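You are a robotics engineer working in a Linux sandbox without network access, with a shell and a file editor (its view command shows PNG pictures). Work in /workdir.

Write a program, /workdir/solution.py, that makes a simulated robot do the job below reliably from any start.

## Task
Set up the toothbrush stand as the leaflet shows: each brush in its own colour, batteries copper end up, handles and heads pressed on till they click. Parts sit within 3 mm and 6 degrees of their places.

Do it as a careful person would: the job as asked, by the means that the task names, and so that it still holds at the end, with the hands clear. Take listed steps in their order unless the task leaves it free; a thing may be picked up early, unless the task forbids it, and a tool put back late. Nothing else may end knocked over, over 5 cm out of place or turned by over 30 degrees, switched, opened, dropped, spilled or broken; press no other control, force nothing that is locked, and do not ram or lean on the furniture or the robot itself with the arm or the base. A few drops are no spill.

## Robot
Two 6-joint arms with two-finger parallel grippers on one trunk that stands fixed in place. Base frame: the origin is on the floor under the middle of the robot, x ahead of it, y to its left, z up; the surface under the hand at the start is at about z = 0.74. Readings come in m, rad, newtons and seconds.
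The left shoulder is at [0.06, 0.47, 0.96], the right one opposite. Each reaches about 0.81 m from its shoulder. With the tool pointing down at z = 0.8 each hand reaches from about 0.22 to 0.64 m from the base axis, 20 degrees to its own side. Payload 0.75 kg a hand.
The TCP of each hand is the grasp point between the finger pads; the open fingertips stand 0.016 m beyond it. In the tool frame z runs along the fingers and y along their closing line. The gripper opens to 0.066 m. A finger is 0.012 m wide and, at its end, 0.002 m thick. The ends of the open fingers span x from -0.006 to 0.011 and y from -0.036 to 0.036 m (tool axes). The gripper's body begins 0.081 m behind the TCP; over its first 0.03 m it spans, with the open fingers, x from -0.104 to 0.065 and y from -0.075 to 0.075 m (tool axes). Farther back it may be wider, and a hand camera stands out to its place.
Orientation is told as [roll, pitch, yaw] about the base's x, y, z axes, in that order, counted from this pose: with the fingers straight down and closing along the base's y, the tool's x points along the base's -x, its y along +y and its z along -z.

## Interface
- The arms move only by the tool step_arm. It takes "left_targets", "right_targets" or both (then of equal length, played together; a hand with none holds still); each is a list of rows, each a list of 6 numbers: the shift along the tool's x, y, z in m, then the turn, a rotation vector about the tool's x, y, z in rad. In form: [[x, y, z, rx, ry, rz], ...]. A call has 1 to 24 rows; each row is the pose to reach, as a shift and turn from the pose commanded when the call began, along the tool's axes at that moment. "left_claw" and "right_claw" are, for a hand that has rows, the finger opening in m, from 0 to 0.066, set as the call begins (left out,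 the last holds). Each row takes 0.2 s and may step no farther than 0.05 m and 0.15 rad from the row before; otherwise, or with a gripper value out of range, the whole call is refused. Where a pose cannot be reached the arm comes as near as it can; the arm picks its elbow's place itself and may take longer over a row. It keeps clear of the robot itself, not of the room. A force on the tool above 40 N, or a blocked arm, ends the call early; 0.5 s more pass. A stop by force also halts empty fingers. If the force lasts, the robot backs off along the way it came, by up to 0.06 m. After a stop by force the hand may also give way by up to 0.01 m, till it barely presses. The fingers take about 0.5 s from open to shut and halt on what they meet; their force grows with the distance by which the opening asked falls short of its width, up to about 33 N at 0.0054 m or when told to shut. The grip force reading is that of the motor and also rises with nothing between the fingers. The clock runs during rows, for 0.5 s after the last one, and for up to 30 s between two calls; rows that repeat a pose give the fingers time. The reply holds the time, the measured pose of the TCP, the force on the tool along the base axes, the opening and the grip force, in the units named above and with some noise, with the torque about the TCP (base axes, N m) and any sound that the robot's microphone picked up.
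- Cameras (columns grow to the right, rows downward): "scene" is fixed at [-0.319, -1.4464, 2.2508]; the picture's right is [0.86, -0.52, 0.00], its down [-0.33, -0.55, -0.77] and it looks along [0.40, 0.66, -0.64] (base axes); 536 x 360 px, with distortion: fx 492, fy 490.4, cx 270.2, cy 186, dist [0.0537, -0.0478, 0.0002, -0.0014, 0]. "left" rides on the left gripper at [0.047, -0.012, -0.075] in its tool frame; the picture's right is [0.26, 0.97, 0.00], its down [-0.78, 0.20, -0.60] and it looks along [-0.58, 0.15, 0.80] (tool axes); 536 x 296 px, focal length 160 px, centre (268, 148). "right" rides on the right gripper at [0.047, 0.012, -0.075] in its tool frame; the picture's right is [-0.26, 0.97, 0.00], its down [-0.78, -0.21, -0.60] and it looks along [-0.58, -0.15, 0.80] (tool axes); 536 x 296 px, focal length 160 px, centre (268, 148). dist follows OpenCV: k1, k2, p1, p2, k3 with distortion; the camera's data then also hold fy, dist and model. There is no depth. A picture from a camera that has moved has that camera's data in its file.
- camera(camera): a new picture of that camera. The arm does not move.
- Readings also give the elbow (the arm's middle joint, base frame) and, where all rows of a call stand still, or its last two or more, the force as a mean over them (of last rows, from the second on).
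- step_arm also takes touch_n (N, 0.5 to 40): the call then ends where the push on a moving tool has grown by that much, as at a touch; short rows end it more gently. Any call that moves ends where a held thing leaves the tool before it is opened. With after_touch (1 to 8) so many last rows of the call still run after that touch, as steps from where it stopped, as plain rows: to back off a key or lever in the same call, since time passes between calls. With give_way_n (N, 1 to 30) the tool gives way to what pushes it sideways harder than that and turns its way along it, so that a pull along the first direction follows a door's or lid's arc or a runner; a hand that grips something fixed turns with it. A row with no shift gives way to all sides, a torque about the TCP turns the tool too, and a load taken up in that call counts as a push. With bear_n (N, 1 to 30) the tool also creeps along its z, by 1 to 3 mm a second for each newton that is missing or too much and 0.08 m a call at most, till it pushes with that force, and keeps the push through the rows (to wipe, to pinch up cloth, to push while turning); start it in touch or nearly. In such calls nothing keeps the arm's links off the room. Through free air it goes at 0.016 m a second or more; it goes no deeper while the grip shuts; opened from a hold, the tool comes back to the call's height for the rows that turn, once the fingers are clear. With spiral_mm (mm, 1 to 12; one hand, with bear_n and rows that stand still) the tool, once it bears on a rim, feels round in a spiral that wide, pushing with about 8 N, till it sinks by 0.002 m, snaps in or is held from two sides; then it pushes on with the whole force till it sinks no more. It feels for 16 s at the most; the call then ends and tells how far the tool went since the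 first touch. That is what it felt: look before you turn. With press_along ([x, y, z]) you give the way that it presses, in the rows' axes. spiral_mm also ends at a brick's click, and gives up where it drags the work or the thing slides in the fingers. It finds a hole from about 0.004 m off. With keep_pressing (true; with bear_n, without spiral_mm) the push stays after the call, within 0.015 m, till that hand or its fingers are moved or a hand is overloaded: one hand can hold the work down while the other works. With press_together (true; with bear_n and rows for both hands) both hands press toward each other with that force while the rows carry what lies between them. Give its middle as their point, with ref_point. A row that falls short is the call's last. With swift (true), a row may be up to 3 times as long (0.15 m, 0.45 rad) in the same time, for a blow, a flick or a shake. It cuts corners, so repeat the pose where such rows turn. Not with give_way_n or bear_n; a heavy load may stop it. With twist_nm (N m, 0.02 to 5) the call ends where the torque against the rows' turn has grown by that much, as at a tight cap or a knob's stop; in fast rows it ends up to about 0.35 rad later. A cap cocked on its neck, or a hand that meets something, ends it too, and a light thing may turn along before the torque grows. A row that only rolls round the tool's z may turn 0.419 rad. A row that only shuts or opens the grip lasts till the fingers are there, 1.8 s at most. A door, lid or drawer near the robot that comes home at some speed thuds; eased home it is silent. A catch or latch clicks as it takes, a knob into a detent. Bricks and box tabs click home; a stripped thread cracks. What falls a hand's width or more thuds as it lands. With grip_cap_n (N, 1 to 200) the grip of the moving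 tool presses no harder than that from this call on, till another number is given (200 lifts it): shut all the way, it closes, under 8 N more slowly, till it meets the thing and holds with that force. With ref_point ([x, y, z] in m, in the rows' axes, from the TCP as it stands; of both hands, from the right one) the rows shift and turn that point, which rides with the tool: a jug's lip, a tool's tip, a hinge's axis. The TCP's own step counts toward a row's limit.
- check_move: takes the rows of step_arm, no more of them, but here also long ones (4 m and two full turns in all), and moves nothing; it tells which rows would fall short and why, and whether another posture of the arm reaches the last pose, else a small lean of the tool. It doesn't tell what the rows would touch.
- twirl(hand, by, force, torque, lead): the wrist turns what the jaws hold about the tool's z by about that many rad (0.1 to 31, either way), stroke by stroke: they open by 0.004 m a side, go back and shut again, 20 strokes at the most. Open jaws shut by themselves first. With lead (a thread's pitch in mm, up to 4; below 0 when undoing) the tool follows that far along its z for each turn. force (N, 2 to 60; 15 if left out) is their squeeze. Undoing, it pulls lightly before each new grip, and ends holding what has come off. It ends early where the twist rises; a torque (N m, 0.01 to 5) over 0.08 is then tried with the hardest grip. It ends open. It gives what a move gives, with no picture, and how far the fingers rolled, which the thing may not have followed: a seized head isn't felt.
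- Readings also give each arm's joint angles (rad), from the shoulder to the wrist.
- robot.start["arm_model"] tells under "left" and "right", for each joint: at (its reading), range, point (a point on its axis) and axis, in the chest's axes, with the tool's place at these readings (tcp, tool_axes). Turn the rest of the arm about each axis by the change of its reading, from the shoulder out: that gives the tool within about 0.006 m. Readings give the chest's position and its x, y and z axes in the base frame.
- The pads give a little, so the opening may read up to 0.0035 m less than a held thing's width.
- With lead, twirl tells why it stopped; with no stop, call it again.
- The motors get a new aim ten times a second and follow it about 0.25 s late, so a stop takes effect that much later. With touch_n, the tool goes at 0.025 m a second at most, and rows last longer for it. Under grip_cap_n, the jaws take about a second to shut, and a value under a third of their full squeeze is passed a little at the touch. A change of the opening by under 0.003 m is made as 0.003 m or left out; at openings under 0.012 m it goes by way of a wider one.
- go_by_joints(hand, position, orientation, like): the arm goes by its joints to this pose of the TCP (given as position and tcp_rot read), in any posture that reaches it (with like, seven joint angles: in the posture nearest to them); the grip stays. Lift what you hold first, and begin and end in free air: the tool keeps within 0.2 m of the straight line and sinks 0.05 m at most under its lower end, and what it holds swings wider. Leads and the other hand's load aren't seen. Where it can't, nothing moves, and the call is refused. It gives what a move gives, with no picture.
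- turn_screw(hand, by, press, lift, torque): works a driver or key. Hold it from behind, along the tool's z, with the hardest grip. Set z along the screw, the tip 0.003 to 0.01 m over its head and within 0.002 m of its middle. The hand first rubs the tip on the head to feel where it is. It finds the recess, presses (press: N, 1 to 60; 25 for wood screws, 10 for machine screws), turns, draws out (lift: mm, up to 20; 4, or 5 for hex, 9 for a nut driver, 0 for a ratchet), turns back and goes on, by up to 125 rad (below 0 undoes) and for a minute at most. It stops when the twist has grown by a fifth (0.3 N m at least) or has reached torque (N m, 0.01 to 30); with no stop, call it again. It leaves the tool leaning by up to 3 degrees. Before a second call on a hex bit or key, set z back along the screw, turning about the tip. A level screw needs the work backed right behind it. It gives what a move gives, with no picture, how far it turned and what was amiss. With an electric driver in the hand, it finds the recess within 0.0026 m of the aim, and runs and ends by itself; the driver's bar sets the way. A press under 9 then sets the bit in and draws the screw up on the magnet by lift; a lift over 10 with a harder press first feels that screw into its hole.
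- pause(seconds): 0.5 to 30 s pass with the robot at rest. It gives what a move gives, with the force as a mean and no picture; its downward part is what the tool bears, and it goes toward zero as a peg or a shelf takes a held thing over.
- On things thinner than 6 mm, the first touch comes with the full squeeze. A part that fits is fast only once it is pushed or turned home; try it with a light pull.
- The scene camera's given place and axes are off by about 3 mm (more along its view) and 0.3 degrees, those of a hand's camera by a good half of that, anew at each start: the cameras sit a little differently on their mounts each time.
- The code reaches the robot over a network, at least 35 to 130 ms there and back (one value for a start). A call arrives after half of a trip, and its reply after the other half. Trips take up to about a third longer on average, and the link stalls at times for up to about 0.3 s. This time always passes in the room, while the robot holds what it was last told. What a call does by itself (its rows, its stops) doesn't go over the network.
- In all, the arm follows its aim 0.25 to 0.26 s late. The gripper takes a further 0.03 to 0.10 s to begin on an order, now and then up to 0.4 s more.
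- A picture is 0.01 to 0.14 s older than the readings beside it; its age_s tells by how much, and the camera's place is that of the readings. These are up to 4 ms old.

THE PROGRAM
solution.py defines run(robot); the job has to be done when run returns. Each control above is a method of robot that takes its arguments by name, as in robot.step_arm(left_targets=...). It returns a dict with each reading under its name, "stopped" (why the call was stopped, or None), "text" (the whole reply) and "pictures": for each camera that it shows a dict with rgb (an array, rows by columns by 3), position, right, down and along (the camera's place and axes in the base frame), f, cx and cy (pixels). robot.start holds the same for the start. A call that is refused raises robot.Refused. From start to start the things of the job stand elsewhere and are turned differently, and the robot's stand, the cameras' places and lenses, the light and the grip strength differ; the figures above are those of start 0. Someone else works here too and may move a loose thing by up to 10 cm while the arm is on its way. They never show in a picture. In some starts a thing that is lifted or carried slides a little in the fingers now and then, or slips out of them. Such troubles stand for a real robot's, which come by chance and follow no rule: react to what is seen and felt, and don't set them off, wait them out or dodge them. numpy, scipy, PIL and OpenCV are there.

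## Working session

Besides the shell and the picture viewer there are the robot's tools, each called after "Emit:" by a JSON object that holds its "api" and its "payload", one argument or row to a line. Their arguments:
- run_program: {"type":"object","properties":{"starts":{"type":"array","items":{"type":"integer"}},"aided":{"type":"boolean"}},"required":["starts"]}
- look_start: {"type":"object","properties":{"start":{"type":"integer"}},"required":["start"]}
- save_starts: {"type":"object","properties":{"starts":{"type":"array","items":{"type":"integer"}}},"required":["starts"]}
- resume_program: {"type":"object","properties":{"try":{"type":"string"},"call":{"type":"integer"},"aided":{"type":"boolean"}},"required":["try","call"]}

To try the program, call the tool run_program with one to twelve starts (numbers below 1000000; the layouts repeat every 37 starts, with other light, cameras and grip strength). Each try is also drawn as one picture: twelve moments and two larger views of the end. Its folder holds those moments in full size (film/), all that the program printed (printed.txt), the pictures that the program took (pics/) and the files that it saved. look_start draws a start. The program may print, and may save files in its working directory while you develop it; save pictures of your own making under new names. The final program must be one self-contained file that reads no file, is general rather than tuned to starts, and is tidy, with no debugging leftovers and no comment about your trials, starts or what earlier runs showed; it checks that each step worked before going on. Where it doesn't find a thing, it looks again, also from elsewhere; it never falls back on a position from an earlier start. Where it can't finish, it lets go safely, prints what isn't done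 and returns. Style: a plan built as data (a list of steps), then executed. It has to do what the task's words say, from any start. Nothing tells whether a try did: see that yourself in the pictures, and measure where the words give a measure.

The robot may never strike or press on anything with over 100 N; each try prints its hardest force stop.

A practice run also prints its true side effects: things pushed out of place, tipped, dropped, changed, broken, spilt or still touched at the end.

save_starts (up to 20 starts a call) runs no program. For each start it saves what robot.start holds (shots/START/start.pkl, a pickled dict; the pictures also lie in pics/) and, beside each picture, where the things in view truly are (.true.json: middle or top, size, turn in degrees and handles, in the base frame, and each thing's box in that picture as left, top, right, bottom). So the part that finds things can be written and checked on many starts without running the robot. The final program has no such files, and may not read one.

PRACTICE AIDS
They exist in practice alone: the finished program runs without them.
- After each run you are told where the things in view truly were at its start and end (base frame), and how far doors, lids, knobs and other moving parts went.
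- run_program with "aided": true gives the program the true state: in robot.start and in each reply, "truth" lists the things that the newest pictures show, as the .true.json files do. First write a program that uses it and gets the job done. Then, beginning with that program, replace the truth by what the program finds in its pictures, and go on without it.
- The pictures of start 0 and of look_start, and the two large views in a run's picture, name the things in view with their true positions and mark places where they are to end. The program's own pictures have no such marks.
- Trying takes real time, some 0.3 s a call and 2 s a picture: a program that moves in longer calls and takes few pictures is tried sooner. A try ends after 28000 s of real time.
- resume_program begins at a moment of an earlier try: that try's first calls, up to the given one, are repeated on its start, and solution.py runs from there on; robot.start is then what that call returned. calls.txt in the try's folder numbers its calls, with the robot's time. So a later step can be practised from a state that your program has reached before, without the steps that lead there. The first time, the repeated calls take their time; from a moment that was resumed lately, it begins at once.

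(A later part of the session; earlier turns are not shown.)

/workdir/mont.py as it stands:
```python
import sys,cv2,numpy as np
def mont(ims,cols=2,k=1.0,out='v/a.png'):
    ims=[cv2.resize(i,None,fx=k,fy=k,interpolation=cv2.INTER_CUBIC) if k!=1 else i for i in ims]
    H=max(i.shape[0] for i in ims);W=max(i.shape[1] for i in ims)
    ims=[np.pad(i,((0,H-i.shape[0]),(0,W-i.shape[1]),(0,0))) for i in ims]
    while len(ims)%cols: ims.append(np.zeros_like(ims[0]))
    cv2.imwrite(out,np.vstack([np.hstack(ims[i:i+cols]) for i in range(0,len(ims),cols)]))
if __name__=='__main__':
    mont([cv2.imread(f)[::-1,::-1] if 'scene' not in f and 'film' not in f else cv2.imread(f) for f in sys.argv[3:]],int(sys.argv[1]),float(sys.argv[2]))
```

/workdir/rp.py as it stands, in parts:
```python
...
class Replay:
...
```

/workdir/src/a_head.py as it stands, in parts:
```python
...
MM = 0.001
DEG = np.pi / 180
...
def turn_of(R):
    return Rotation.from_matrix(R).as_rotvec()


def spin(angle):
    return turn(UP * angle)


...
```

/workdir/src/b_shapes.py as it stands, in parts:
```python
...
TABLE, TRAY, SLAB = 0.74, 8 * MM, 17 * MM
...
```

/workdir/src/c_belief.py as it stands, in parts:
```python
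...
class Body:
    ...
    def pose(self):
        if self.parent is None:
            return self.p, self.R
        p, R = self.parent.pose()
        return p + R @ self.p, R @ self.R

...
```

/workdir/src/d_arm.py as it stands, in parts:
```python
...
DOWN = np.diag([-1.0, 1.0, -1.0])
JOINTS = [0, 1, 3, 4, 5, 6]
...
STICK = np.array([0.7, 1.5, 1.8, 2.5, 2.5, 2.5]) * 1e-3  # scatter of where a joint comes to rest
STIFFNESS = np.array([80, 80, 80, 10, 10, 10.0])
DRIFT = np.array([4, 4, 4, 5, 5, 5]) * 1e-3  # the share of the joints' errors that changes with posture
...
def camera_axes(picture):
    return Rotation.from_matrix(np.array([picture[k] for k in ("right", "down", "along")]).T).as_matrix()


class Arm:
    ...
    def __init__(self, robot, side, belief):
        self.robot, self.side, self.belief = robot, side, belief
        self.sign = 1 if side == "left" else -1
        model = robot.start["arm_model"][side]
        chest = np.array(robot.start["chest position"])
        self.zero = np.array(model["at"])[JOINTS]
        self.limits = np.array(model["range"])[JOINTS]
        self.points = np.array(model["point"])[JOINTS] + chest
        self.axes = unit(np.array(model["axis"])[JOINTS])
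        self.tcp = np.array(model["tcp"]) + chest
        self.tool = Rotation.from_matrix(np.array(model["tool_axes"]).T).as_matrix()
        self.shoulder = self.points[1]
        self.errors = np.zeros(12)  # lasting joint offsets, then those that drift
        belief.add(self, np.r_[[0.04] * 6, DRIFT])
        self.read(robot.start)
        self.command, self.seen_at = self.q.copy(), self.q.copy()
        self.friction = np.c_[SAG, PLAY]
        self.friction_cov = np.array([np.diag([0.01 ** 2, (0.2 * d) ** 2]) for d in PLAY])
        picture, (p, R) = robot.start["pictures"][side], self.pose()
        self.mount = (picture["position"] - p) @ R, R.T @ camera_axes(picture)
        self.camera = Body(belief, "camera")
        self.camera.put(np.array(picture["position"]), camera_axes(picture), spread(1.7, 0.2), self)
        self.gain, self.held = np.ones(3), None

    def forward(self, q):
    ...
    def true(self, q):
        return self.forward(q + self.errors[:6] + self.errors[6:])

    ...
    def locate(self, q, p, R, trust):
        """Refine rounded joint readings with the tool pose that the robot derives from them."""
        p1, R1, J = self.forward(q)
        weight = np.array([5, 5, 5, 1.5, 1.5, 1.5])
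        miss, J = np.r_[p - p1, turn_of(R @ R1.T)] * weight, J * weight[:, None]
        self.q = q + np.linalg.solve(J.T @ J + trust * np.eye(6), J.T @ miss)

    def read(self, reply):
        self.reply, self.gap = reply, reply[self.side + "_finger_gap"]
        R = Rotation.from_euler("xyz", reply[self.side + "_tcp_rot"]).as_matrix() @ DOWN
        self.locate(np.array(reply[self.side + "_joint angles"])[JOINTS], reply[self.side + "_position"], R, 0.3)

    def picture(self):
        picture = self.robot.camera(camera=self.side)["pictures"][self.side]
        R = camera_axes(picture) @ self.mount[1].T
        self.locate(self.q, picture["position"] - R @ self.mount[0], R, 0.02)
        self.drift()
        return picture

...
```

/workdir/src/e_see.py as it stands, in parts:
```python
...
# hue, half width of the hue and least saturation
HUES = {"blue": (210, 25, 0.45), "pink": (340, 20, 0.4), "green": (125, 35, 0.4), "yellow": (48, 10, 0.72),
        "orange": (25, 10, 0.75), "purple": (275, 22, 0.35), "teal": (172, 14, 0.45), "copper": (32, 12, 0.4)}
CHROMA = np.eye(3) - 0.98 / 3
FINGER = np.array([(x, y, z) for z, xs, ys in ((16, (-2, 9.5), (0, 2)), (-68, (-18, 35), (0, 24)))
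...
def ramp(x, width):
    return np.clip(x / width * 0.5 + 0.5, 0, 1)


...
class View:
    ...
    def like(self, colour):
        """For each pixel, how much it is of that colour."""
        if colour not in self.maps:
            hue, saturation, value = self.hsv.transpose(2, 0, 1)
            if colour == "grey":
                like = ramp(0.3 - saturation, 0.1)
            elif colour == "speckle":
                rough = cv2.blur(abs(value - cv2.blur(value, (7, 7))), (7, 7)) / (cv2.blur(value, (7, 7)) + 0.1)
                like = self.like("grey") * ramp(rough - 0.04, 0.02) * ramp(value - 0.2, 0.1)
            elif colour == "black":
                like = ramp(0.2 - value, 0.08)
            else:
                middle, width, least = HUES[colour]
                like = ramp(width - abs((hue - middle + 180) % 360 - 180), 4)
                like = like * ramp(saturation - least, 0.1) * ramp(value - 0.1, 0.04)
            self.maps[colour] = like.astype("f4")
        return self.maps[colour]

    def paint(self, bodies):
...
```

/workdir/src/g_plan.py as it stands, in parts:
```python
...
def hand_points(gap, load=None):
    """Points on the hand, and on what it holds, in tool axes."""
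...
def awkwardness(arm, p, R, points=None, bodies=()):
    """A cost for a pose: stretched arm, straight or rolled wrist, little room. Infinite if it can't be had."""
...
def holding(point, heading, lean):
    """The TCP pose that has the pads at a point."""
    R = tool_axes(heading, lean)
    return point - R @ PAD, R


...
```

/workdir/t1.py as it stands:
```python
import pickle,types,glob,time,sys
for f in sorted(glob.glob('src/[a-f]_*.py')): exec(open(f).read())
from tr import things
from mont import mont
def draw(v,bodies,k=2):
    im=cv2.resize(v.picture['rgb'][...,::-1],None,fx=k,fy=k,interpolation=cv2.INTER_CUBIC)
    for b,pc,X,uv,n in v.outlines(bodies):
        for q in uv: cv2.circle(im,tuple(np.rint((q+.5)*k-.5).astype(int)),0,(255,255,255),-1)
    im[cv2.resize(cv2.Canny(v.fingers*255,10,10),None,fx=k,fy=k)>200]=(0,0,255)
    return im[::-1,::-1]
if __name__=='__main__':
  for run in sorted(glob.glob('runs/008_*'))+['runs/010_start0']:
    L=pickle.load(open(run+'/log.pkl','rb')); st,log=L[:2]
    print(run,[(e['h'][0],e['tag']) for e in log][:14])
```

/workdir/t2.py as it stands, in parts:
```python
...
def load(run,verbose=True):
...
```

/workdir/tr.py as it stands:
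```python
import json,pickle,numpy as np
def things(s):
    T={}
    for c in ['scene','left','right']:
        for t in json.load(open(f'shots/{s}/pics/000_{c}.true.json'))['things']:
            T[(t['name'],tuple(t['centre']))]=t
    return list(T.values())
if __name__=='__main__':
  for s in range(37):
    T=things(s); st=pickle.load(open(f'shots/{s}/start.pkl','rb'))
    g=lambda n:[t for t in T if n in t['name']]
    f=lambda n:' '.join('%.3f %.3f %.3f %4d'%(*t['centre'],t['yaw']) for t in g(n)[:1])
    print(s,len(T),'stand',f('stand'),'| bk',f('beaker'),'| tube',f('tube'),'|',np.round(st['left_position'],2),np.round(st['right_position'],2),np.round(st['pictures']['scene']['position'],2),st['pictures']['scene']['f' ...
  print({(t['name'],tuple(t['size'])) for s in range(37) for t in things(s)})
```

View /workdir/start0/pics/000_scene.png

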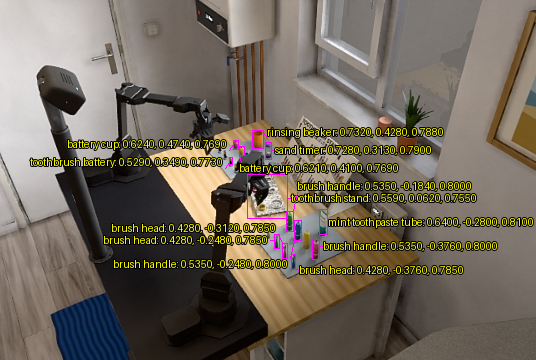

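```bash
cd /workdir && python3 rp.py 012 w 39 19 13 28 && cat t2.py | head -60
```

```text
from t1 import *
runs=sorted(glob.glob('runs/008_*'))+['runs/010_start0']
def balance(v,stand):
    layers,numbers=v.paint([stand]); m=cv2.erode((numbers==0).astype('u1'),np.ones((7,7)))>0
    px=v.picture['rgb'][m].astype(float); px=px[(px.max(1)<245)&(px.max(1)>50)]
    if len(px)>200: c=px.mean(0); v.arm.gain=c.mean()/c; v.balance()
def load(run,verbose=True):
    st,log=pickle.load(open(run+'/log.pkl','rb'))[:2]; s=int(run.split('start')[1]); T=things(s)
    B=Belief(); rb=types.SimpleNamespace(start=st); A={h:Arm(rb,h,B) for h in ('left','right')}; S=Body(B,'stand')
    def view(e):
        a=A[e['h']]; a.q=e['q']; a.gap=e.get('gap',.066); rb.camera=lambda camera:{'pictures':{camera:e['pic']}}; return View(a,a.picture())
    out=[]; VS=[]
    for e in log:
        if e['tag']!='stand': continue
        v=view(e); t=time.time(); sc,p,R=search_stand(v); t=time.time()-t
        if not S.known: S.put(p,R,spread([60,60,0.1],[.05,.05,20]))
        v.fit([S],guide=stand_guide(v,S,p,R)); balance(v,S); out.append('%.2f/%.2f'%(sc,S.match)); VS.append(v)
    tr=[t for t in T if 'stand' in t['name']][0]
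    if verbose: print(run,' '.join(out),'t%.1f'%t,'err',((S.p[:2]-tr['centre'][:2])*1e3).round(1),round(S.yaw()/DEG-tr['yaw']-90,1))
    if verbose: print('   ',[(np.degrees(a.errors[:6]).round(1).tolist(),((a.camera.p-a.mount[0])*1e3).round(1).tolist(),a.gain.round(2).tolist()) for a in A.values()])
    bodies=[S]; VT=[]
    for h,kinds in (('left',[('beaker',None),('timer',None)]+[('cup',c) for c in RINGS]+[('battery',None)]*4),('right',[('tube',None)]+[('handle',c) for c in RINGS]+[('head',c) for c in RINGS])):
        E=[e for e in log if e['h']==h and e['tag']=='tray']; V=[view(e) for e in (E if len(E)<4 else E[3:9:3])]
        if h=='right': V+= [VS[5]]
        out=[]
        for k,c in kinds:
            b=Body(B,k,c); sc,f,ax=search_part(V,b,bodies)
            if f is None: out.append(k+' none'); continue
            b.put(f,np.eye(3),spread([6,6,.3],[.2,.2,3])); bodies.append(b)
            d=min([norm(f[:2]-t['centre'][:2]) for t in T if t['name'].split()[-1]==k]+[9]); out.append('%s %.2f %.0f'%(k[:4],sc,min(d*1e3,99)))
        if verbose: print('   ',' | '.join(out))
        for e in E:
            v=view(e); v.fit(bodies); VT.append(v)
        if verbose: print('   ',' '.join('%s %.0f'%(b.kind[:3],min([norm(b.p[:2]-t['centre'][:2])*1e3 for t in T if t['name'].split()[-1]==b.kind]+[99])) for b in bodies[-len(kinds):]))
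    return A,bodies,VS,VT
if __name__=='__main__':
  ims=[]
  for run in runs:
    A,bodies,VS,VT=load(run); ims+=[draw(VT[1],bodies)[200:]]
  mont(ims[:6],2,.9)
```

View /workdir/v/a.png

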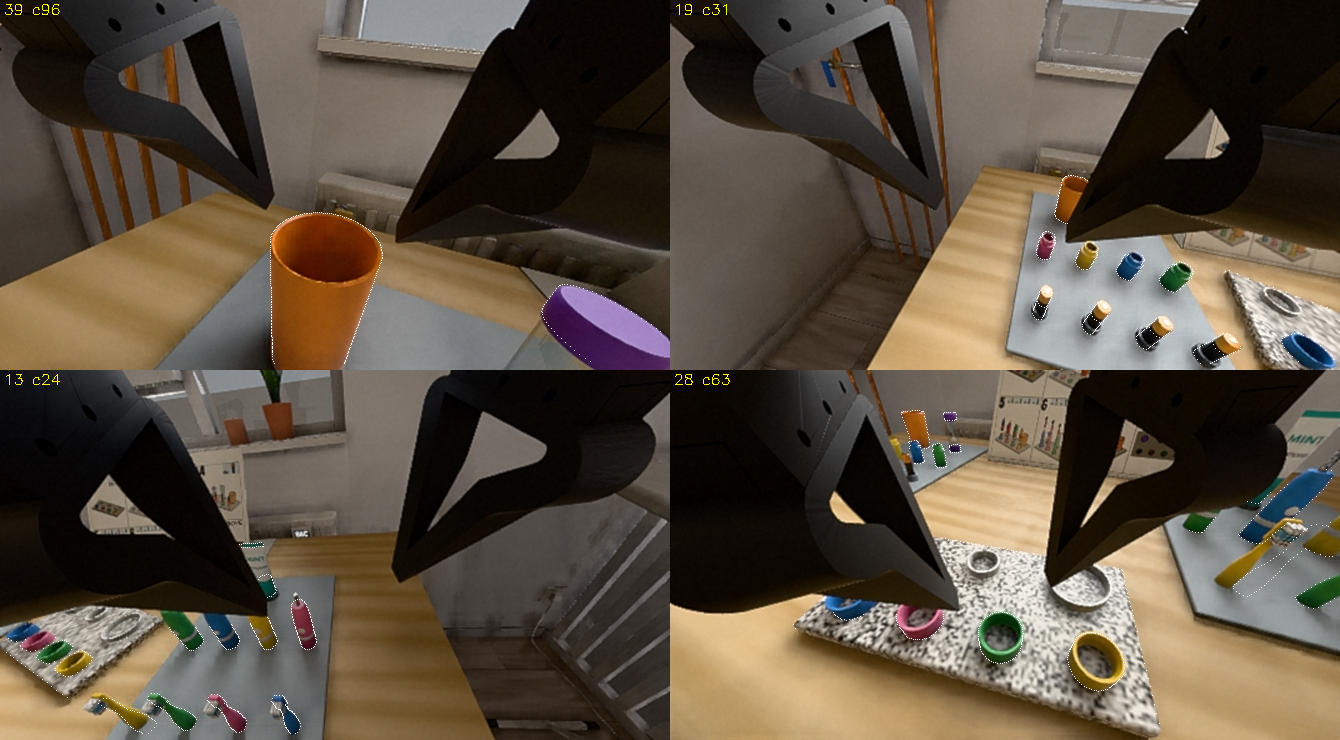

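```bash
cd /workdir && cat > p2.py <<'E'
import pickle,numpy as np,cv2
L=pickle.load(open('runs/012_start0/log.pkl','rb')); pic=L['start']['pictures']['scene']
R=np.array([pic[k] for k in ('right','down','along')]); p=np.array(pic['position'])
K=np.array([[pic['f'],0,pic['cx']-.5],[0,pic.get('fy',pic['f']),pic['cy']-.5],[0,0,1]])
im=cv2.resize((255*(pic['rgb'][...,::-1]/255)**.55).astype('u1'),None,fx=4,fy=4,interpolation=cv2.INTER_CUBIC)
def pr(X): return ((cv2.projectPoints(np.array(X,float)-p,cv2.Rodrigues(R)[0],np.zeros(3),K,np.array(pic['dist'],float))[0][:,0]+.5)*4).astype(int)
for x,z,c in ((.15,.74,(0,0,255)),(.2,.74,(0,255,0)),(.1,.74,(255,0,0)),(.15,.79,(0,255,255))):
    for q in pr([(x,y,z) for y in np.arange(-.8,.8,.05)]): cv2.circle(im,tuple(q),2,c,-1)
cv2.imwrite('v/a.png',im[560:1440,300:1400])
E
python3 p2.py
```

```text
(no output)
```

View /workdir/v/a.png

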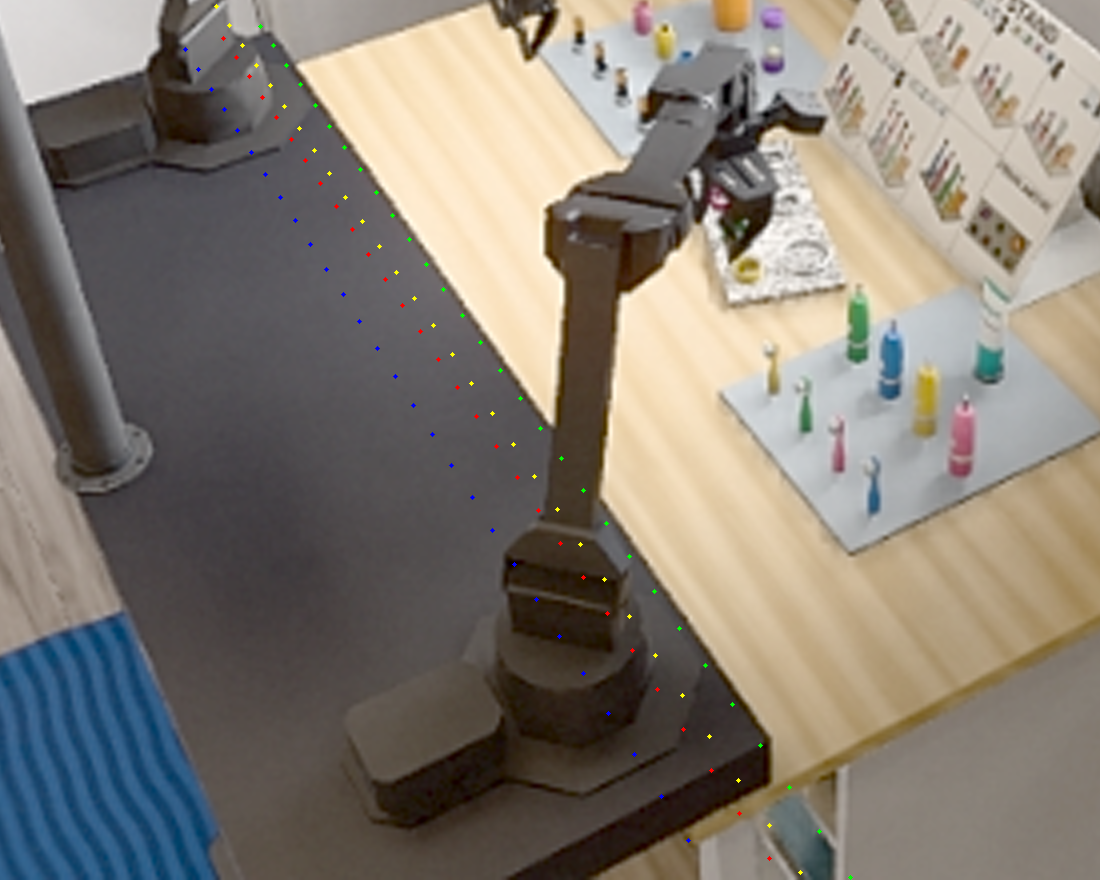

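```bash
cd /workdir && cat > b1.py <<'E'
from rp import *
R=Replay('012'); R.load(19); job=R.job; S=job.stand
tests=[('beaker','left',(32,-88),17+70,None),('tube','right',(32,5),17+70,0),('cup','left',(-38,-97.5),47,None),('bat','left',(-38,-97.5),67,None),('hand','right',(-38,97.5),95,0),('head','right',(-38,97.5),150,0),('handY','right',(-38,-97.5),95,0)]
pts=hand_points(.04)
for x in (.29,.31,.33):
 for y in (-.01,.02,.05):
  for yaw in (0,10,20):
    out=[]
    for n,h,at,z,hd in tests:
        a=job.arms[h]; P=np.array([x,y,TABLE])+spin(yaw*DEG)@np.array([*at,z])*MM; best=(99,0,0)
        for lean in range(0,46,5):
            for hd_ in ([0] if n in('tube','head') else [0,15,30] if hd is not None else [-60,-45,-30,-15]):
                c=awkwardness(a,*holding(P,(yaw+hd_)*DEG,lean*DEG),pts,[])+((lean-(20 if n in('beaker','tube') else 8))/12)**2
                best=min(best,(c,lean,hd_))
        out.append('%s %.1f/%d'%(n,best[0],best[1]))
    print(x,y,yaw,' '.join(out))
E
python3 b1.py
```

```text
0.29 -0.01 0 beaker 0.6/25 tube 0.2/20 cup 1.6/20 bat 1.4/20 hand 1.5/20 head 6.0/20 handY 0.1/10
0.29 -0.01 10 beaker 0.7/25 tube 0.2/20 cup 2.2/20 bat 2.3/25 hand 0.6/15 head 2.9/20 handY 0.1/5
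0.29 -0.01 20 beaker 0.8/30 tube 0.1/20 cup 3.1/25 bat 3.2/25 hand 0.4/10 head 1.1/15 handY 0.1/5
0.29 0.02 0 beaker 0.0/20 tube 0.3/20 cup 0.4/15 bat 0.4/15 hand 3.8/25 head 99.0/0 handY 0.1/10
0.29 0.02 10 beaker 0.1/20 tube 0.2/20 cup 0.7/15 bat 0.8/15 hand 2.1/20 head 7.0/25 handY 0.1/10
0.29 0.02 20 beaker 0.2/20 tube 0.1/20 cup 1.3/20 bat 1.3/20 hand 1.2/20 head 3.5/20 handY 0.0/10
0.29 0.05 0 beaker 0.0/20 tube 1.6/25 cup 0.0/10 bat 0.0/10 hand 7.5/30 head 99.0/0 handY 0.1/10
0.29 0.05 10 beaker 0.0/20 tube 0.9/25 cup 0.1/10 bat 0.1/10 hand 4.6/30 head 99.0/0 handY 0.1/10
0.29 0.05 20 beaker 0.0/20 tube 0.5/25 cup 0.4/15 bat 0.4/15 hand 2.7/25 head 7.4/30 handY 0.0/10
0.31 -0.01 0 beaker 1.0/30 tube 0.2/20 cup 1.6/20 bat 1.7/20 hand 1.8/20 head 6.9/20 handY 0.1/10
0.31 -0.01 10 beaker 1.0/30 tube 0.1/20 cup 2.6/25 bat 2.6/25 hand 0.8/15 head 3.4/20 handY 0.1/10
0.31 -0.01 20 beaker 1.0/30 tube 0.1/20 cup 3.7/25 bat 3.8/25 hand 0.4/15 head 1.4/15 handY 0.0/10
0.31 0.02 0 beaker 0.2/25 tube 0.5/25 cup 0.5/15 bat 0.5/15 hand 4.3/25 head 99.0/0 handY 0.1/10
0.31 0.02 10 beaker 0.2/25 tube 0.2/20 cup 1.1/20 bat 1.1/20 hand 2.5/25 head 7.6/25 handY 0.0/10
0.31 0.02 20 beaker 0.2/25 tube 0.1/20 cup 1.6/20 bat 1.7/20 hand 1.2/20 head 3.8/25 handY 0.0/10
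0.31 0.05 0 beaker 0.0/20 tube 2.2/30 cup 0.0/10 bat 0.0/10 hand 8.2/30 head 99.0/0 handY 0.1/10
0.31 0.05 10 beaker 0.0/20 tube 1.4/30 cup 0.2/10 bat 0.3/10 hand 5.0/30 head 99.0/0 handY 0.1/10
0.31 0.05 20 beaker 0.0/20 tube 0.8/25 cup 0.4/15 bat 0.5/15 hand 2.9/25 head 7.8/30 handY 0.0/10
0.33 -0.01 0 beaker 1.2/30 tube 0.2/20 cup 2.2/20 bat 2.2/25 hand 2.2/20 head 7.8/25 handY 0.1/10
0.33 -0.01 10 beaker 1.3/30 tube 0.1/20 cup 3.0/25 bat 3.1/25 hand 1.1/20 head 4.0/20 handY 0.0/10
0.33 -0.01 20 beaker 1.5/30 tube 0.1/20 cup 4.4/30 bat 4.5/30 hand 0.4/15 head 1.7/20 handY 0.0/10
0.33 0.02 0 beaker 0.2/25 tube 0.7/25 cup 0.8/15 bat 0.8/15 hand 4.9/30 head 99.0/0 handY 0.1/10
0.33 0.02 10 beaker 0.3/25 tube 0.4/25 cup 1.3/20 bat 1.3/20 hand 2.8/25 head 8.4/30 handY 0.0/10
0.33 0.02 20 beaker 0.4/25 tube 0.3/20 cup 2.1/20 bat 2.2/20 hand 1.4/20 head 4.3/25 handY 0.0/10
0.33 0.05 0 beaker 0.0/20 tube 2.8/30 cup 0.1/10 bat 0.1/10 hand 8.8/35 head 99.0/0 handY 0.1/10
0.33 0.05 10 beaker 0.0/20 tube 1.8/30 cup 0.4/15 bat 0.4/15 hand 5.5/30 head 99.0/0 handY 0.0/10
0.33 0.05 20 beaker 0.0/20 tube 1.2/30 cup 0.7/15 bat 0.8/15 hand 3.3/25 head 8.4/30 handY 0.0/10
```

```bash
cd /workdir && cat > s1.py <<'E'
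import pickle,sys,numpy as np,glob
L=pickle.load(open(sorted(glob.glob('runs/%s*'%sys.argv[1]))[-1]+'/log.pkl','rb')); a,b=int(sys.argv[2]),int(sys.argv[3])
f=lambda x:' '.join('%6.1f'%v for v in x)
for n,side,q0,c0,c1,q1,fr,F,T,_ in L['sends']:
    if a<=n<=b: print(n,side[0],'dc',f(np.clip((c1-c0)*1e3,-999,999)),'| dq',f(np.clip((q1-q0)*1e3,-999,999)),'| lag',f((c1-q1)*1e3))
print(fr.T*1e3)
E
python3 s1.py 012 33 96; python3 - <<'E'
import json,glob,numpy as np
X=[]
for f in glob.glob('/workdir/shots/*/pics/000_scene.true.json'):
    T=json.load(open(f)); T=T['things'] if isinstance(T,dict) and 'things' in T else T
    h=[t['centre'] for t in T if t['name'].endswith('head')]; tb=[t for t in T if 'tube' in t['name']]
    if h and tb: X.append([*max(h,key=lambda c:c[1])[:2],*tb[0]['centre'][:2],tb[0]['yaw']])
X=np.array(X); print(len(X),X.min(0),X.max(0),np.median(X,0))
E
```

```text
34 l dc  -19.2    3.2   22.4   17.5  -11.6  -13.6 | dq  -17.9    2.6   10.3   21.4   -4.8  -15.8 | lag   -0.1    7.2   12.0   -9.9  -11.7    6.1
35 l dc    7.1   54.6   13.2  -15.6  -67.6   19.4 | dq    3.9   51.5   19.0  -18.4  -75.0   21.8 | lag    3.1   10.4    6.2   -7.1   -4.2    3.7
37 l dc    0.6    5.6  -12.8    5.4    6.3   -4.5 | dq    3.6    6.1   -2.4   -0.6    2.5    1.5 | lag    0.1    9.8   -5.9   -0.2    0.7   -3.8
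39 l dc   -0.5  -16.6    9.2   -4.4   -7.0    6.0 | dq    0.9    0.8   -2.2    3.7    2.5   -0.7 | lag   -0.9   -7.8    4.6   -9.0   -7.0    2.5
41 l dc  439.5 -395.7  783.3 -159.4 -245.9  785.5 | dq  415.8 -382.6  772.7 -187.2 -245.0  802.1 | lag   22.8  -20.9   15.2   18.8   -7.9  -14.2
42 l dc  -22.7   13.9  -12.8  -24.2    3.4   16.0 | dq    0.9   -0.3    0.8   -0.6   -0.5    0.4 | lag   -0.8   -6.7    1.7   -4.7   -4.1    1.4
43 l dc    0.9   -0.3    0.8   -0.6   -0.5    0.4 | dq    0.5    0.1   -1.4   -6.3    4.3    4.9 | lag   -0.4   -7.1    3.9    1.0   -8.8   -3.1
44 l dc    0.0 -145.3  -32.3   43.3  155.4  -62.4 | dq   -0.1 -131.5  -20.0   37.3  148.9  -61.2 | lag   -0.3  -20.9   -8.4    7.0   -2.3   -4.3
46 l dc -999.0 -797.5  374.1  272.7  528.8 -999.0 | dq -999.0 -808.8  365.6  294.3  517.4 -999.0 | lag    6.7  -10.2    0.2  -13.6    9.8   14.2
48 r dc  999.0  999.0 -824.3  -29.6 -537.0   33.5 | dq  999.0  999.0 -813.1  -63.0 -525.0   64.1 | lag    0.9   11.6  -10.0   12.8   -3.4  -10.9
50 r dc  -30.2  -57.4  -12.9   45.2    3.9  -53.1 | dq  -27.6    4.2  -46.5   48.4   17.0  -64.7 | lag   -3.1  -45.0   12.8   10.6  -10.6   -2.1
51 r dc    6.5  101.7   41.3  -11.1  -85.4   15.7 | dq    0.5   44.8   45.8   -1.7  -92.2    7.4 | lag    2.9   11.9    8.3    1.1   -3.8    6.2
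53 r dc    1.3    5.2  -19.3   -2.1    3.3    4.0 | dq   -0.7   12.5  -18.1   -5.4    6.9   12.5 | lag    3.6    9.0   -3.8    6.5    0.5   -4.5
55 r dc    0.2   -1.5   -1.0    6.4    1.4   -7.4 | dq    1.1    5.0  -10.8    1.0    6.5   -3.4 | lag    2.3    7.2   -3.3   11.3    0.8   -8.5
57 r dc   -5.8   -1.0   -0.2    0.7    0.3   -1.2 | dq   -0.7    4.6  -11.6    0.2    9.1   -4.2 | lag   -3.6    5.8   -1.2   12.8   -2.5   -7.3
58 r dc    3.3  -23.3    5.6   -3.9   -1.1    2.9 | dq    0.4    0.0   -0.6   -0.4    0.8    1.7 | lag   -0.6  -17.6    5.0    9.4   -4.4   -6.1
59 r dc   74.5  -35.7   75.8 -144.0  138.2  552.0 | dq   67.6  -41.5   70.2 -143.4  116.5  555.1 | lag    6.3  -11.7   10.6    8.8   17.3   -9.1
60 r dc   -6.6   -5.9   -6.2    0.1  -20.9    4.7 | dq    0.2   -0.3    0.6   -0.4    0.2    2.5 | lag   -0.5  -17.3    3.8    9.3   -3.7   -6.9
61 r dc    0.2   -0.3    0.6   -0.4    0.2    2.5 | dq   -0.1   -0.5   -0.9   -2.9    3.0   -0.3 | lag   -0.2  -17.1    5.3   11.8   -6.5   -4.1
62 r dc   -0.0 -131.1  -37.6   17.1  138.7  -32.0 | dq   -1.6 -120.5  -17.7   14.8  124.6  -27.5 | lag    1.3  -27.6  -14.7   14.0    7.6   -8.6
64 r dc  -12.1   44.5  115.4  -26.8 -200.6   19.6 | dq   -8.8    9.5   84.0  -22.5 -178.9   13.2 | lag   -3.7    9.9   11.1   10.7  -11.3   -4.8
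66 r dc    0.5   67.9   20.9  -15.3  -92.0   22.4 | dq   -3.4   67.7   19.8  -16.0  -92.5   25.2 | lag   -1.5   11.8    7.6   12.1   -7.8   -9.2
68 r dc    7.9    3.9  -13.3    5.3   -5.7   -6.2 | dq    1.8    7.1   -7.4    7.6   -3.7   -9.8 | lag    3.3   11.0   -4.1   10.8   -6.1   -8.0
70 r dc   -6.5   -0.5    1.3   -7.2    5.1    0.7 | dq   -4.8    2.5   -4.8    0.2   -1.7   -4.3 | lag   -0.1   10.3   -3.2    6.8    4.1   -6.2
72 r dc    3.4  -24.6   11.0    2.3   -9.5    3.7 | dq   -0.1    2.3   -5.4   -4.0    3.1    3.9 | lag    1.5  -14.6    7.9   14.7   -5.6  -10.4
73 r dc   29.5   95.2 -202.3  -86.9   37.5  298.7 | dq   29.0   81.8 -182.5  -85.2   44.2  271.4 | lag    2.0   -1.2  -11.8   13.0  -12.3   16.8
74 r dc   -0.6  -11.1   14.3   -2.3    9.8  -23.3 | dq    0.2    0.3    0.4   -0.0   -1.1   -0.8 | lag    1.2  -12.6    2.1   10.7   -1.4   -5.7
75 r dc    0.2    0.3    0.4   -0.0   -1.1   -0.8 | dq    1.4   -0.1   -0.2   -6.8    0.7    7.2 | lag    0.0  -12.2    2.7   17.5   -3.1  -13.7
76 r dc   -0.0 -123.2  -40.5   30.7  131.7  -45.9 | dq   -0.7 -101.2  -26.4   33.9  122.3  -49.4 | lag    0.7  -34.2  -11.4   14.2    6.2  -10.2
78 r dc  -53.5  108.2  -28.4  220.4  -15.5 -753.0 | dq  -52.2   64.8  -36.5  222.3   -3.9 -758.1 | lag   -1.9   10.7   -6.2   12.0   -3.9   -6.3
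80 r dc   -2.7   65.7   32.0   -9.0  -81.7   10.9 | dq   -6.0   66.9   14.3   -1.4  -82.9   -2.3 | lag    0.5   14.1    1.2    4.5    3.6    5.2
82 r dc    6.1    5.7  -17.2   -0.3    5.4    2.0 | dq    1.5   12.9  -18.3   -1.4   14.4    5.4 | lag    3.8   12.2   -8.5    7.0   -0.6   -0.0
84 r dc   -5.1   -0.2    0.7    7.1   -9.2   -7.5 | dq   -1.6    5.6  -11.5    3.8   -0.2   -4.4 | lag   -1.1   11.2   -6.1   11.2   -4.8   -5.5
86 r dc   -1.0   -0.7    1.1    0.7    5.2   -1.7 | dq   -1.6    5.9  -11.2   -0.3    3.0   -2.7 | lag   -1.8   10.3   -4.7   11.8    2.3   -6.7
87 r dc    3.5  -21.9    4.0   -2.9   -2.7    4.2 | dq    0.4    0.4   -0.8   -0.3    0.5    0.7 | lag    1.3  -12.0    0.2    9.2   -0.9   -3.3
88 r dc    7.1  -78.7  171.3  -59.8   53.1  161.2 | dq   10.1  -80.0  149.0  -51.2   45.1  163.1 | lag   -1.7  -10.7   22.5    0.6    7.1   -5.2
89 r dc    3.4   -0.9  -23.1    8.3   -7.5    2.7 | dq    0.7   -0.3    0.1    0.0    2.1    5.6 | lag    0.9  -11.3   -0.7    8.9   -2.5   -8.2
90 r dc    0.7   -0.3    0.1    0.0    2.1    5.6 | dq    1.8   -0.4   -1.4   -5.6    3.6    7.3 | lag   -0.1  -11.2    0.8   14.4   -4.0   -9.9
91 r dc   -0.0 -128.9  -38.5    7.7  141.9  -12.4 | dq   -0.9 -106.4  -31.6    7.5  133.2  -14.6 | lag    0.7  -33.7   -6.2   14.6    4.7   -7.6
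93 r dc -999.0 -998.8  760.3   91.8  398.1 -235.0 | dq -999.0 -999.0  744.7  118.7  398.5 -250.2 | lag    1.3  -11.1    0.9  -12.2    8.1    6.9
95 l dc   10.2  999.0 -999.0  -88.4 -646.7   52.6 | dq   16.1  999.0 -999.0  -83.3 -628.0   63.9 | lag    0.8    1.2   -4.3  -18.8   -8.9    2.9
[[  8.14060578   4.94116596  -5.74208106 -15.93724805   6.47566499
   16.64374929]
 [  1.43741257  15.18857942   5.98946461   2.63533338   3.0792447
    2.70147117]]
37 [  0.413  -0.313   0.626  -0.287 -93.   ] [  0.428  -0.234   0.64   -0.252 -89.   ] [  0.428  -0.312   0.64   -0.28  -90.   ]
```

```bash
cd /workdir && cat > s2.py <<'E'
from rp import *
import json
R=Replay('012'); L=R.L; a=R.job.arms['right']; n=0
for i,(name,k,r) in enumerate(L['calls'],1):
    if name=='camera': n+=1
    if 50<=i<=58 or 80<=i<=87:
        if name=='camera':
            j=json.load(open(R.pics[n-1][:-4]+'.json')); Rc=camera_axes(j)@a.mount[1].T; p=np.array(j['position'])-Rc@a.mount[0]
            a.locate(a.q,p,Rc,.02); print(i,'cam ',(p*1e3).round(1),(Rotation.from_matrix(Rc@DOWN).as_euler('xyz')*1e3).round(1),(a.q*1e3).round(1),j.get('age_s'))
        else:
            a.read(r); print(i,'step',(np.array(r['right_position'])*1e3).round(1),np.array(r['right_tcp_rot'])*1e3,(a.q*1e3).round(1),np.array(r['right_joint angles'])[JOINTS]*1e3,r['time_s'])
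E
python3 s2.py
```

```text
50 step [312.1  39.7 815.3] [ -26. -283. 1063.] [1126.8  736.5 1301.7  -59.5  824.6  100.9] [1126.  737. 1302.  -59.  826.  101.] 106.5
51 step [309.2  35.5 780.6] [ -22. -284. 1061.] [1127.3  781.2 1347.5  -61.1  732.4  108.3] [1127.  782. 1347.  -63.  731.  108.] 108.1
52 cam  [308.   34.3 780. ] [ -23.3 -285.8 1062. ] [1128.6  776.9 1358.5  -63.2  724.5  110.5] 0.048
53 step [310.3  36.4 778.3] [ -25. -285. 1052.] [1127.9  789.4 1340.3  -68.6  731.4  123. ] [1127.  789. 1340.  -68.  731.  122.] 109.2
54 cam  [309.4  35.2 778.4] [ -23.8 -285.9 1052.4] [1128.3  784.7 1349.7  -68.   726.   123.1] 0.034
55 step [309.5  37.1 778.5] [ -24. -285. 1056.] [1129.4  789.7 1338.8  -67.1  732.5  119.7] [1129.  789. 1339.  -68.  733.  120.] 110.3
56 cam  [308.5  35.8 778.2] [ -24.4 -285.5 1055.9] [1130.2  785.6 1348.2  -68.1  726.9  121.4] 0.044
57 step [309.6  37.1 778.8] [ -26. -283. 1059.] [1129.5  790.1 1336.6  -67.9  736.   117.2] [1129.  791. 1337.  -68.  735.  117.] 111.5
58 step [309.5  37.2 778.9] [ -26. -283. 1058.] [1129.8  790.2 1336.   -68.3  736.8  118.9] [1129.  791. 1337.  -68.  737.  119.] 112.8
80 step [298.   52.9 781.6] [ -24. -290. 1054.] [1162.8  811.9 1283.3  -79.7  763.1  161.4] [1162.  812. 1283.  -80.  764.  162.] 141.3
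81 cam  [296.7  51.5 781.5] [ -24.7 -289.4 1054.5] [1164.1  806.7 1294.   -81.   758.3  163.3] 0.045
82 step [296.7  52.7 779.1] [ -26. -281. 1051.] [1165.7  819.6 1275.7  -82.5  772.7  168.7] [1166.  820. 1274.  -82.  773.  169.] 142.5
83 cam  [295.4  51.6 779. ] [ -26.  -280.6 1050.8] [1167.   814.7 1285.7  -83.3  768.   171. ] 0.035
84 step [297.   54.2 779.4] [ -23. -286. 1051.] [1165.5  820.4 1274.2  -79.6  767.8  166.7] [1166.  820. 1274.  -79.  768.  168.] 143.6
85 cam  [295.5  52.9 779.5] [ -22.  -285.9 1049.8] [1166.7  814.7 1284.9  -79.2  762.9  168.8] 0.035
86 step [297.3  54.6 779.5] [ -23. -288. 1051.] [1165.1  820.6 1273.8  -79.5  765.9  166.1] [1166.  820. 1274.  -79.  766.  166.] 144.7
87 step [297.2  54.7 779.5] [ -23. -288. 1051.] [1165.5  820.9 1273.   -79.9  766.4  166.9] [1166.  820. 1272.  -79.  766.  168.] 146.1
```

```bash
cd /workdir && cat > s2.py <<'E'
from rp import *
import json
R=Replay('012'); L=R.L; n=0; last=None
for s,a in R.job.arms.items():
    st=L['start']; pic=st['pictures'][s]; Rt=Rotation.from_euler("xyz", st[s + "_tcp_rot"]).as_matrix() @ DOWN
    print(s,a.mount[0]*1e3,(np.array(pic['position'])-st[s+'_position'])@Rt*1e3, (a.pose()[0]-st[s+'_position'])*1e3, a.tcp-st[s+'_position'])
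out={'left':[],'right':[]}
for i,(name,k,r) in enumerate(L['calls'],1):
    if name=='camera':
        n+=1; s=k['camera']; j=json.load(open(R.pics[n-1][:-4]+'.json')); Rt=Rotation.from_euler("xyz", last[s + "_tcp_rot"]).as_matrix() @ DOWN
        a=R.job.arms[s]; a.read(last)
        out[s].append(np.r_[(np.array(j['position'])-last[s+'_position'])@Rt*1e3,turn_of(Rt.T@camera_axes(j)@a.mount[1].T)*1e3,(a.pose()[0]-last[s+'_position'])*1e3])
    else: last=r
for s in out: print(s,np.mean(out[s],0).round(2),np.std(out[s],0).round(2))
E
python3 s2.py
```

```text
left [ 46.72647817 -12.41162027 -74.99134913] [ 46.72526381 -12.42560571 -74.98962625] [ 0.00571104 -0.01211335  0.00123661] [-5.55111512e-17  0.00000000e+00  0.00000000e+00]
right [ 46.61747444  10.93148591 -74.48763939] [ 46.67042794  10.88219585 -74.40718359] [-0.04009866 -0.02557741 -0.07494923] [ 2.e-04  1.e-04 -1.e-04]
left [ 4.681e+01 -1.222e+01 -7.465e+01 -1.600e-01 -3.800e-01 -7.700e-01
  6.000e-02 -3.000e-02 -1.000e-02] [0.26 0.27 0.14 0.78 0.62 0.65 0.06 0.06 0.03]
right [ 4.800e+01  1.117e+01 -7.471e+01 -2.000e-01 -2.300e-01 -1.300e-01
  0.000e+00  1.000e-02  0.000e+00] [0.32 0.2  0.21 0.69 0.78 0.63 0.04 0.05 0.02]
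```

```bash
cd /workdir && python3 - <<'E'
import re
def sub(f,a,b,n=1):
    s=open(f).read(); assert s.count(a)>=1,(f,a); open(f,'w').write(s.replace(a,b) if n==0 else s.replace(a,b,n))
sub('src/e_see.py','''HUES = {"blue": (210, 25, 0.45), "pink": (340, 20, 0.4), "green": (125, 35, 0.4), "yellow": (48, 10, 0.72),
        "orange": (25, 10, 0.75), "purple": (275, 22, 0.35), "teal": (172, 14, 0.45), "copper": (32, 12, 0.4)}
''','''HUES = {"blue": (210, 25, 0.38), "pink": (338, 22, 0.3), "green": (125, 35, 0.28), "yellow": (52, 13, 0.35),
        "orange": (24, 13, 0.55), "purple": (268, 30, 0.22), "teal": (172, 14, 0.4), "copper": (32, 12, 0.3)}
WOOD = (38, 0.66)  # the table's hue and its greatest saturation
''')
sub('src/e_see.py','''ramp(0.2 - value, 0.08)''','''ramp(0.25 - value, 0.08)''')
sub('src/e_see.py','''ramp(value - 0.1, 0.04)
''','''ramp(value - 0.1, 0.04)
                if colour in ("yellow", "orange"):
                    like *= ramp(abs(hue - WOOD[0]) / 4 + (saturation - WOOD[1]) / 0.2 - 1, 0.6)
''')
sub('src/d_arm.py','[80, 80, 80, 10, 10, 10.0]','[80, 80, 80, 20, 20, 15.0]')
sub('src/d_arm.py','''        self.mount = (picture["position"] - p) @ R, R.T @ camera_axes(picture)
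''','''        self.mount_axes, self.mount_places = R.T @ camera_axes(picture), []
''')
sub('src/d_arm.py','''        R = camera_axes(picture) @ self.mount[1].T
        self.locate(self.q, picture["position"] - R @ self.mount[0], R, 0.02)
''','''        R = camera_axes(picture) @ self.mount_axes.T
        self.mount_places.append((picture["position"] - self.forward(self.q)[0]) @ R)
        self.locate(self.q, picture["position"] - R @ np.mean(self.mount_places[:40], 0), R, 0.02)
''')
E
sed -i 's/((a.camera.p-a.mount\[0\])\*1e3).round(1).tolist(),//' t2.py; cat t1.py | head -20; time python3 t2.py
```

```text
import pickle,types,glob,time,sys
for f in sorted(glob.glob('src/[a-f]_*.py')): exec(open(f).read())
from tr import things
from mont import mont
def draw(v,bodies,k=2):
    im=cv2.resize(v.picture['rgb'][...,::-1],None,fx=k,fy=k,interpolation=cv2.INTER_CUBIC)
    for b,pc,X,uv,n in v.outlines(bodies):
        for q in uv: cv2.circle(im,tuple(np.rint((q+.5)*k-.5).astype(int)),0,(255,255,255),-1)
    im[cv2.resize(cv2.Canny(v.fingers*255,10,10),None,fx=k,fy=k)>200]=(0,0,255)
    return im[::-1,::-1]
if __name__=='__main__':
  for run in sorted(glob.glob('runs/008_*'))+['runs/010_start0']:
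    L=pickle.load(open(run+'/log.pkl','rb')); st,log=L[:2]
    print(run,[(e['h'][0],e['tag']) for e in log][:14])
runs/008_start1 0.84/0.93 0.83/0.92 0.86/0.96 0.87/0.95 0.81/0.99 0.57/0.93 0.40/0.89 0.80/0.99 0.86/0.95 0.52/0.96 t0.8 err [-1.2 -0. ] -0.2
    [([1.3, 0.1, -0.4, -2.5, -0.1, 2.7], [1.06, 0.97, 0.98]), ([-1.6, -1.0, 1.2, 3.7, 1.3, -0.5], [0.96, 0.98, 1.07])]
    beak 0.91 6 | time 0.90 5 | cup 0.90 3 | cup 0.87 5 | cup 0.89 6 | cup 0.90 3 | batt 0.80 6 | batt 0.78 6 | batt 0.75 6 | batt 0.14 99
    bea 3 tim 4 cup 3 cup 1 cup 4 cup 2 bat 1 bat 2 bat 2 bat 99
    tube 0.63 26 | hand 0.64 10 | hand 0.70 9 | hand 0.66 10 | hand 0.63 63 | head 0.53 99 | head 0.30 67 | head 0.36 6 | head 0.47 62
    tub 10 han 7 han 10 han 7 han 62 hea 99 hea 66 hea 6 hea 63
runs/008_start13 0.82/1.00 0.64/0.98 0.87/1.00 0.85/0.99 0.83/1.00 0.81/0.98 0.54/0.91 0.84/0.99 0.87/0.98 0.82/1.00 t0.9 err [ 1.3 -8.5] -0.4
    [([-1.2, -0.6, 0.6, 5.3, -1.5, 1.8], [0.98, 0.99, 1.03]), ([-0.8, -0.2, 0.5, -0.6, 1.0, 2.3], [0.97, 0.99, 1.04])]
    beak 0.91 10 | time 0.91 12 | cup 0.91 10 | cup 0.87 9 | cup 0.90 10 | cup 0.91 8 | batt 0.75 9 | batt 0.18 99 | batt 0.20 99 | batt 0.17 99
    bea 11 tim 11 cup 10 cup 9 cup 10 cup 10 bat 8 bat 99 bat 99 bat 99
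    tube 0.79 14 | hand 0.85 11 | hand 0.83 12 | hand 0.76 55 | hand 0.82 54 | head 0.71 9 | head 0.49 9 | head 0.51 59 | head 0.69 99
    tub 13 han 11 han 13 han 56 han 55 hea 10 hea 9 hea 57 hea 99
runs/008_start20 0.83/0.97 0.87/0.96 0.84/0.99 0.87/0.97 0.86/0.96 0.83/0.97 0.85/0.94 0.59/0.95 0.65/0.88 0.86/0.97 t1.0 err [ 0.8 -1.3] -0.3
    [([-0.9, -0.4, 0.2, 2.9, 0.1, -0.8], [0.92, 0.98, 1.12]), ([-0.7, -1.0, 0.8, 2.0, 0.1, 0.3], [0.91, 0.98, 1.14])]
    beak 0.90 5 | time 0.90 3 | cup 0.89 6 | cup 0.84 2 | cup 0.86 6 | cup 0.88 1 | batt 0.78 8 | batt 0.78 63 | batt 0.77 99 | batt 0.19 99
    bea 1 tim 1 cup 2 cup 1 cup 2 cup 1 bat 4 bat 63 bat 99 bat 99
    tube 0.68 14 | hand 0.73 6 | hand 0.74 6 | hand 0.74 5 | hand 0.71 63 | head 0.57 3 | head 0.35 3 | head 0.39 3 | head 0.54 62
    tub 4 han 4 han 5 han 4 han 61 hea 3 hea 3 hea 3 hea 62
runs/008_start27 0.86/0.93 0.87/1.00 0.81/1.00 0.87/0.97 0.88/0.98 0.87/0.95 0.85/0.98 0.42/1.00 0.62/0.94 0.86/1.00 t0.8 err [-7.7  1.5] 0.6
    [([-0.1, -0.1, 0.1, -0.1, 2.7, 0.3], [0.97, 1.01, 1.02]), ([1.0, 0.4, -0.5, -2.0, 1.4, 1.1], [0.96, 1.0, 1.04])]
    beak 0.91 14 | time 0.91 15 | cup 0.91 11 | cup 0.87 11 | cup 0.87 11 | cup 0.90 10 | batt 0.63 12 | batt 0.51 7 | batt 0.15 99 | batt 0.11 99
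    bea 9 tim 9 cup 8 cup 8 cup 7 cup 8 bat 9 bat 9 bat 99 bat 99
    tube 0.74 8 | hand 0.80 11 | hand 0.82 5 | hand 0.70 70 | hand 0.75 60 | head 0.72 4 | head 0.52 3 | head 0.57 65 | head 0.65 99
    tub 6 han 6 han 6 han 66 han 63 hea 3 hea 4 hea 65 hea 99
runs/008_start28 0.81/1.00 0.86/0.92 0.88/1.00 0.87/0.94 0.88/0.92 0.81/0.99 0.63/1.00 0.81/1.00 0.85/0.90 0.77/0.95 t0.9 err [-0.8 -4.4] -0.3
    [([1.9, -0.4, 0.3, -2.2, -2.1, -4.5], [0.94, 1.0, 1.06]), ([0.4, 0.3, -0.2, -2.5, 1.6, -2.4], [0.98, 0.99, 1.03])]
    beak 0.91 12 | time 0.90 11 | cup 0.91 8 | cup 0.79 9 | cup 0.89 7 | cup 0.90 7 | batt 0.75 8 | batt 0.73 7 | batt 0.71 8 | batt 0.58 12
    bea 9 tim 9 cup 8 cup 8 cup 8 cup 8 bat 5 bat 5 bat 6 bat 6
    tube 0.68 22 | hand 0.76 15 | hand 0.84 12 | hand 0.72 55 | hand 0.72 61 | head 0.57 9 | head 0.49 10 | head 0.51 59 | head 0.59 99
    tub 13 han 11 han 13 han 58 han 58 hea 10 hea 9 hea 59 hea 99
runs/008_start8 0.84/1.00 0.87/1.00 0.76/0.98 0.87/1.00 0.86/0.98 0.85/0.97 0.87/1.00 0.65/0.99 0.87/0.99 0.86/1.00 t0.8 err [1.2 6. ] 0.8
    [([-0.4, 0.2, -0.0, -0.7, 0.7, 0.5], [0.95, 1.0, 1.06]), ([-0.2, -0.6, 0.5, 1.6, -0.8, 1.7], [0.97, 1.0, 1.03])]
    beak 0.91 12 | time 0.90 12 | cup 0.91 9 | cup 0.90 7 | cup 0.88 8 | cup 0.91 8 | batt 0.65 10 | batt 0.62 10 | batt 0.61 10 | batt 0.51 10
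    bea 10 tim 9 cup 8 cup 10 cup 6 cup 9 bat 8 bat 10 bat 8 bat 8
    tube 0.70 11 | hand 0.70 6 | hand 0.71 5 | hand 0.70 72 | hand 0.69 57 | head 0.55 6 | head 0.37 99 | head 0.42 68 | head 0.54 99
    tub 6 han 6 han 5 han 70 han 59 hea 5 hea 99 hea 69 hea 99
runs/010_start0 0.82/0.90 0.84/0.89 0.80/0.96 0.86/0.89 0.87/0.88 0.82/0.87 0.80/0.97 0.82/0.99 0.83/0.88 0.76/0.89 t0.8 err [-1.4 -3.6] -0.5
    [([0.3, -0.3, 0.3, 1.1, -0.5, -2.8], [0.93, 0.99, 1.1]), ([-1.1, -0.6, 0.9, 2.2, 0.9, -1.1], [0.96, 0.99, 1.06])]
    beak 0.87 8 | time 0.86 2 | cup 0.86 4 | cup 0.87 6 | cup 0.77 6 | cup 0.85 3 | batt 0.15 99 | batt 0.37 99 | batt 0.66 6 | batt 0.57 5
    bea 3 tim 4 cup 3 cup 1 cup 4 cup 2 bat 99 bat 99 bat 3 bat 5
    tube 0.70 14 | hand 0.75 9 | hand 0.77 11 | hand 0.80 11 | hand 0.71 61 | head 0.56 9 | head 0.60 6 | head 0.57 6 | head 0.42 67
    tub 5 han 5 han 6 han 4 han 60 hea 5 hea 4 hea 3 hea 62
real	1m21.672s
user	1m20.524s
sys	0m1.315s
```

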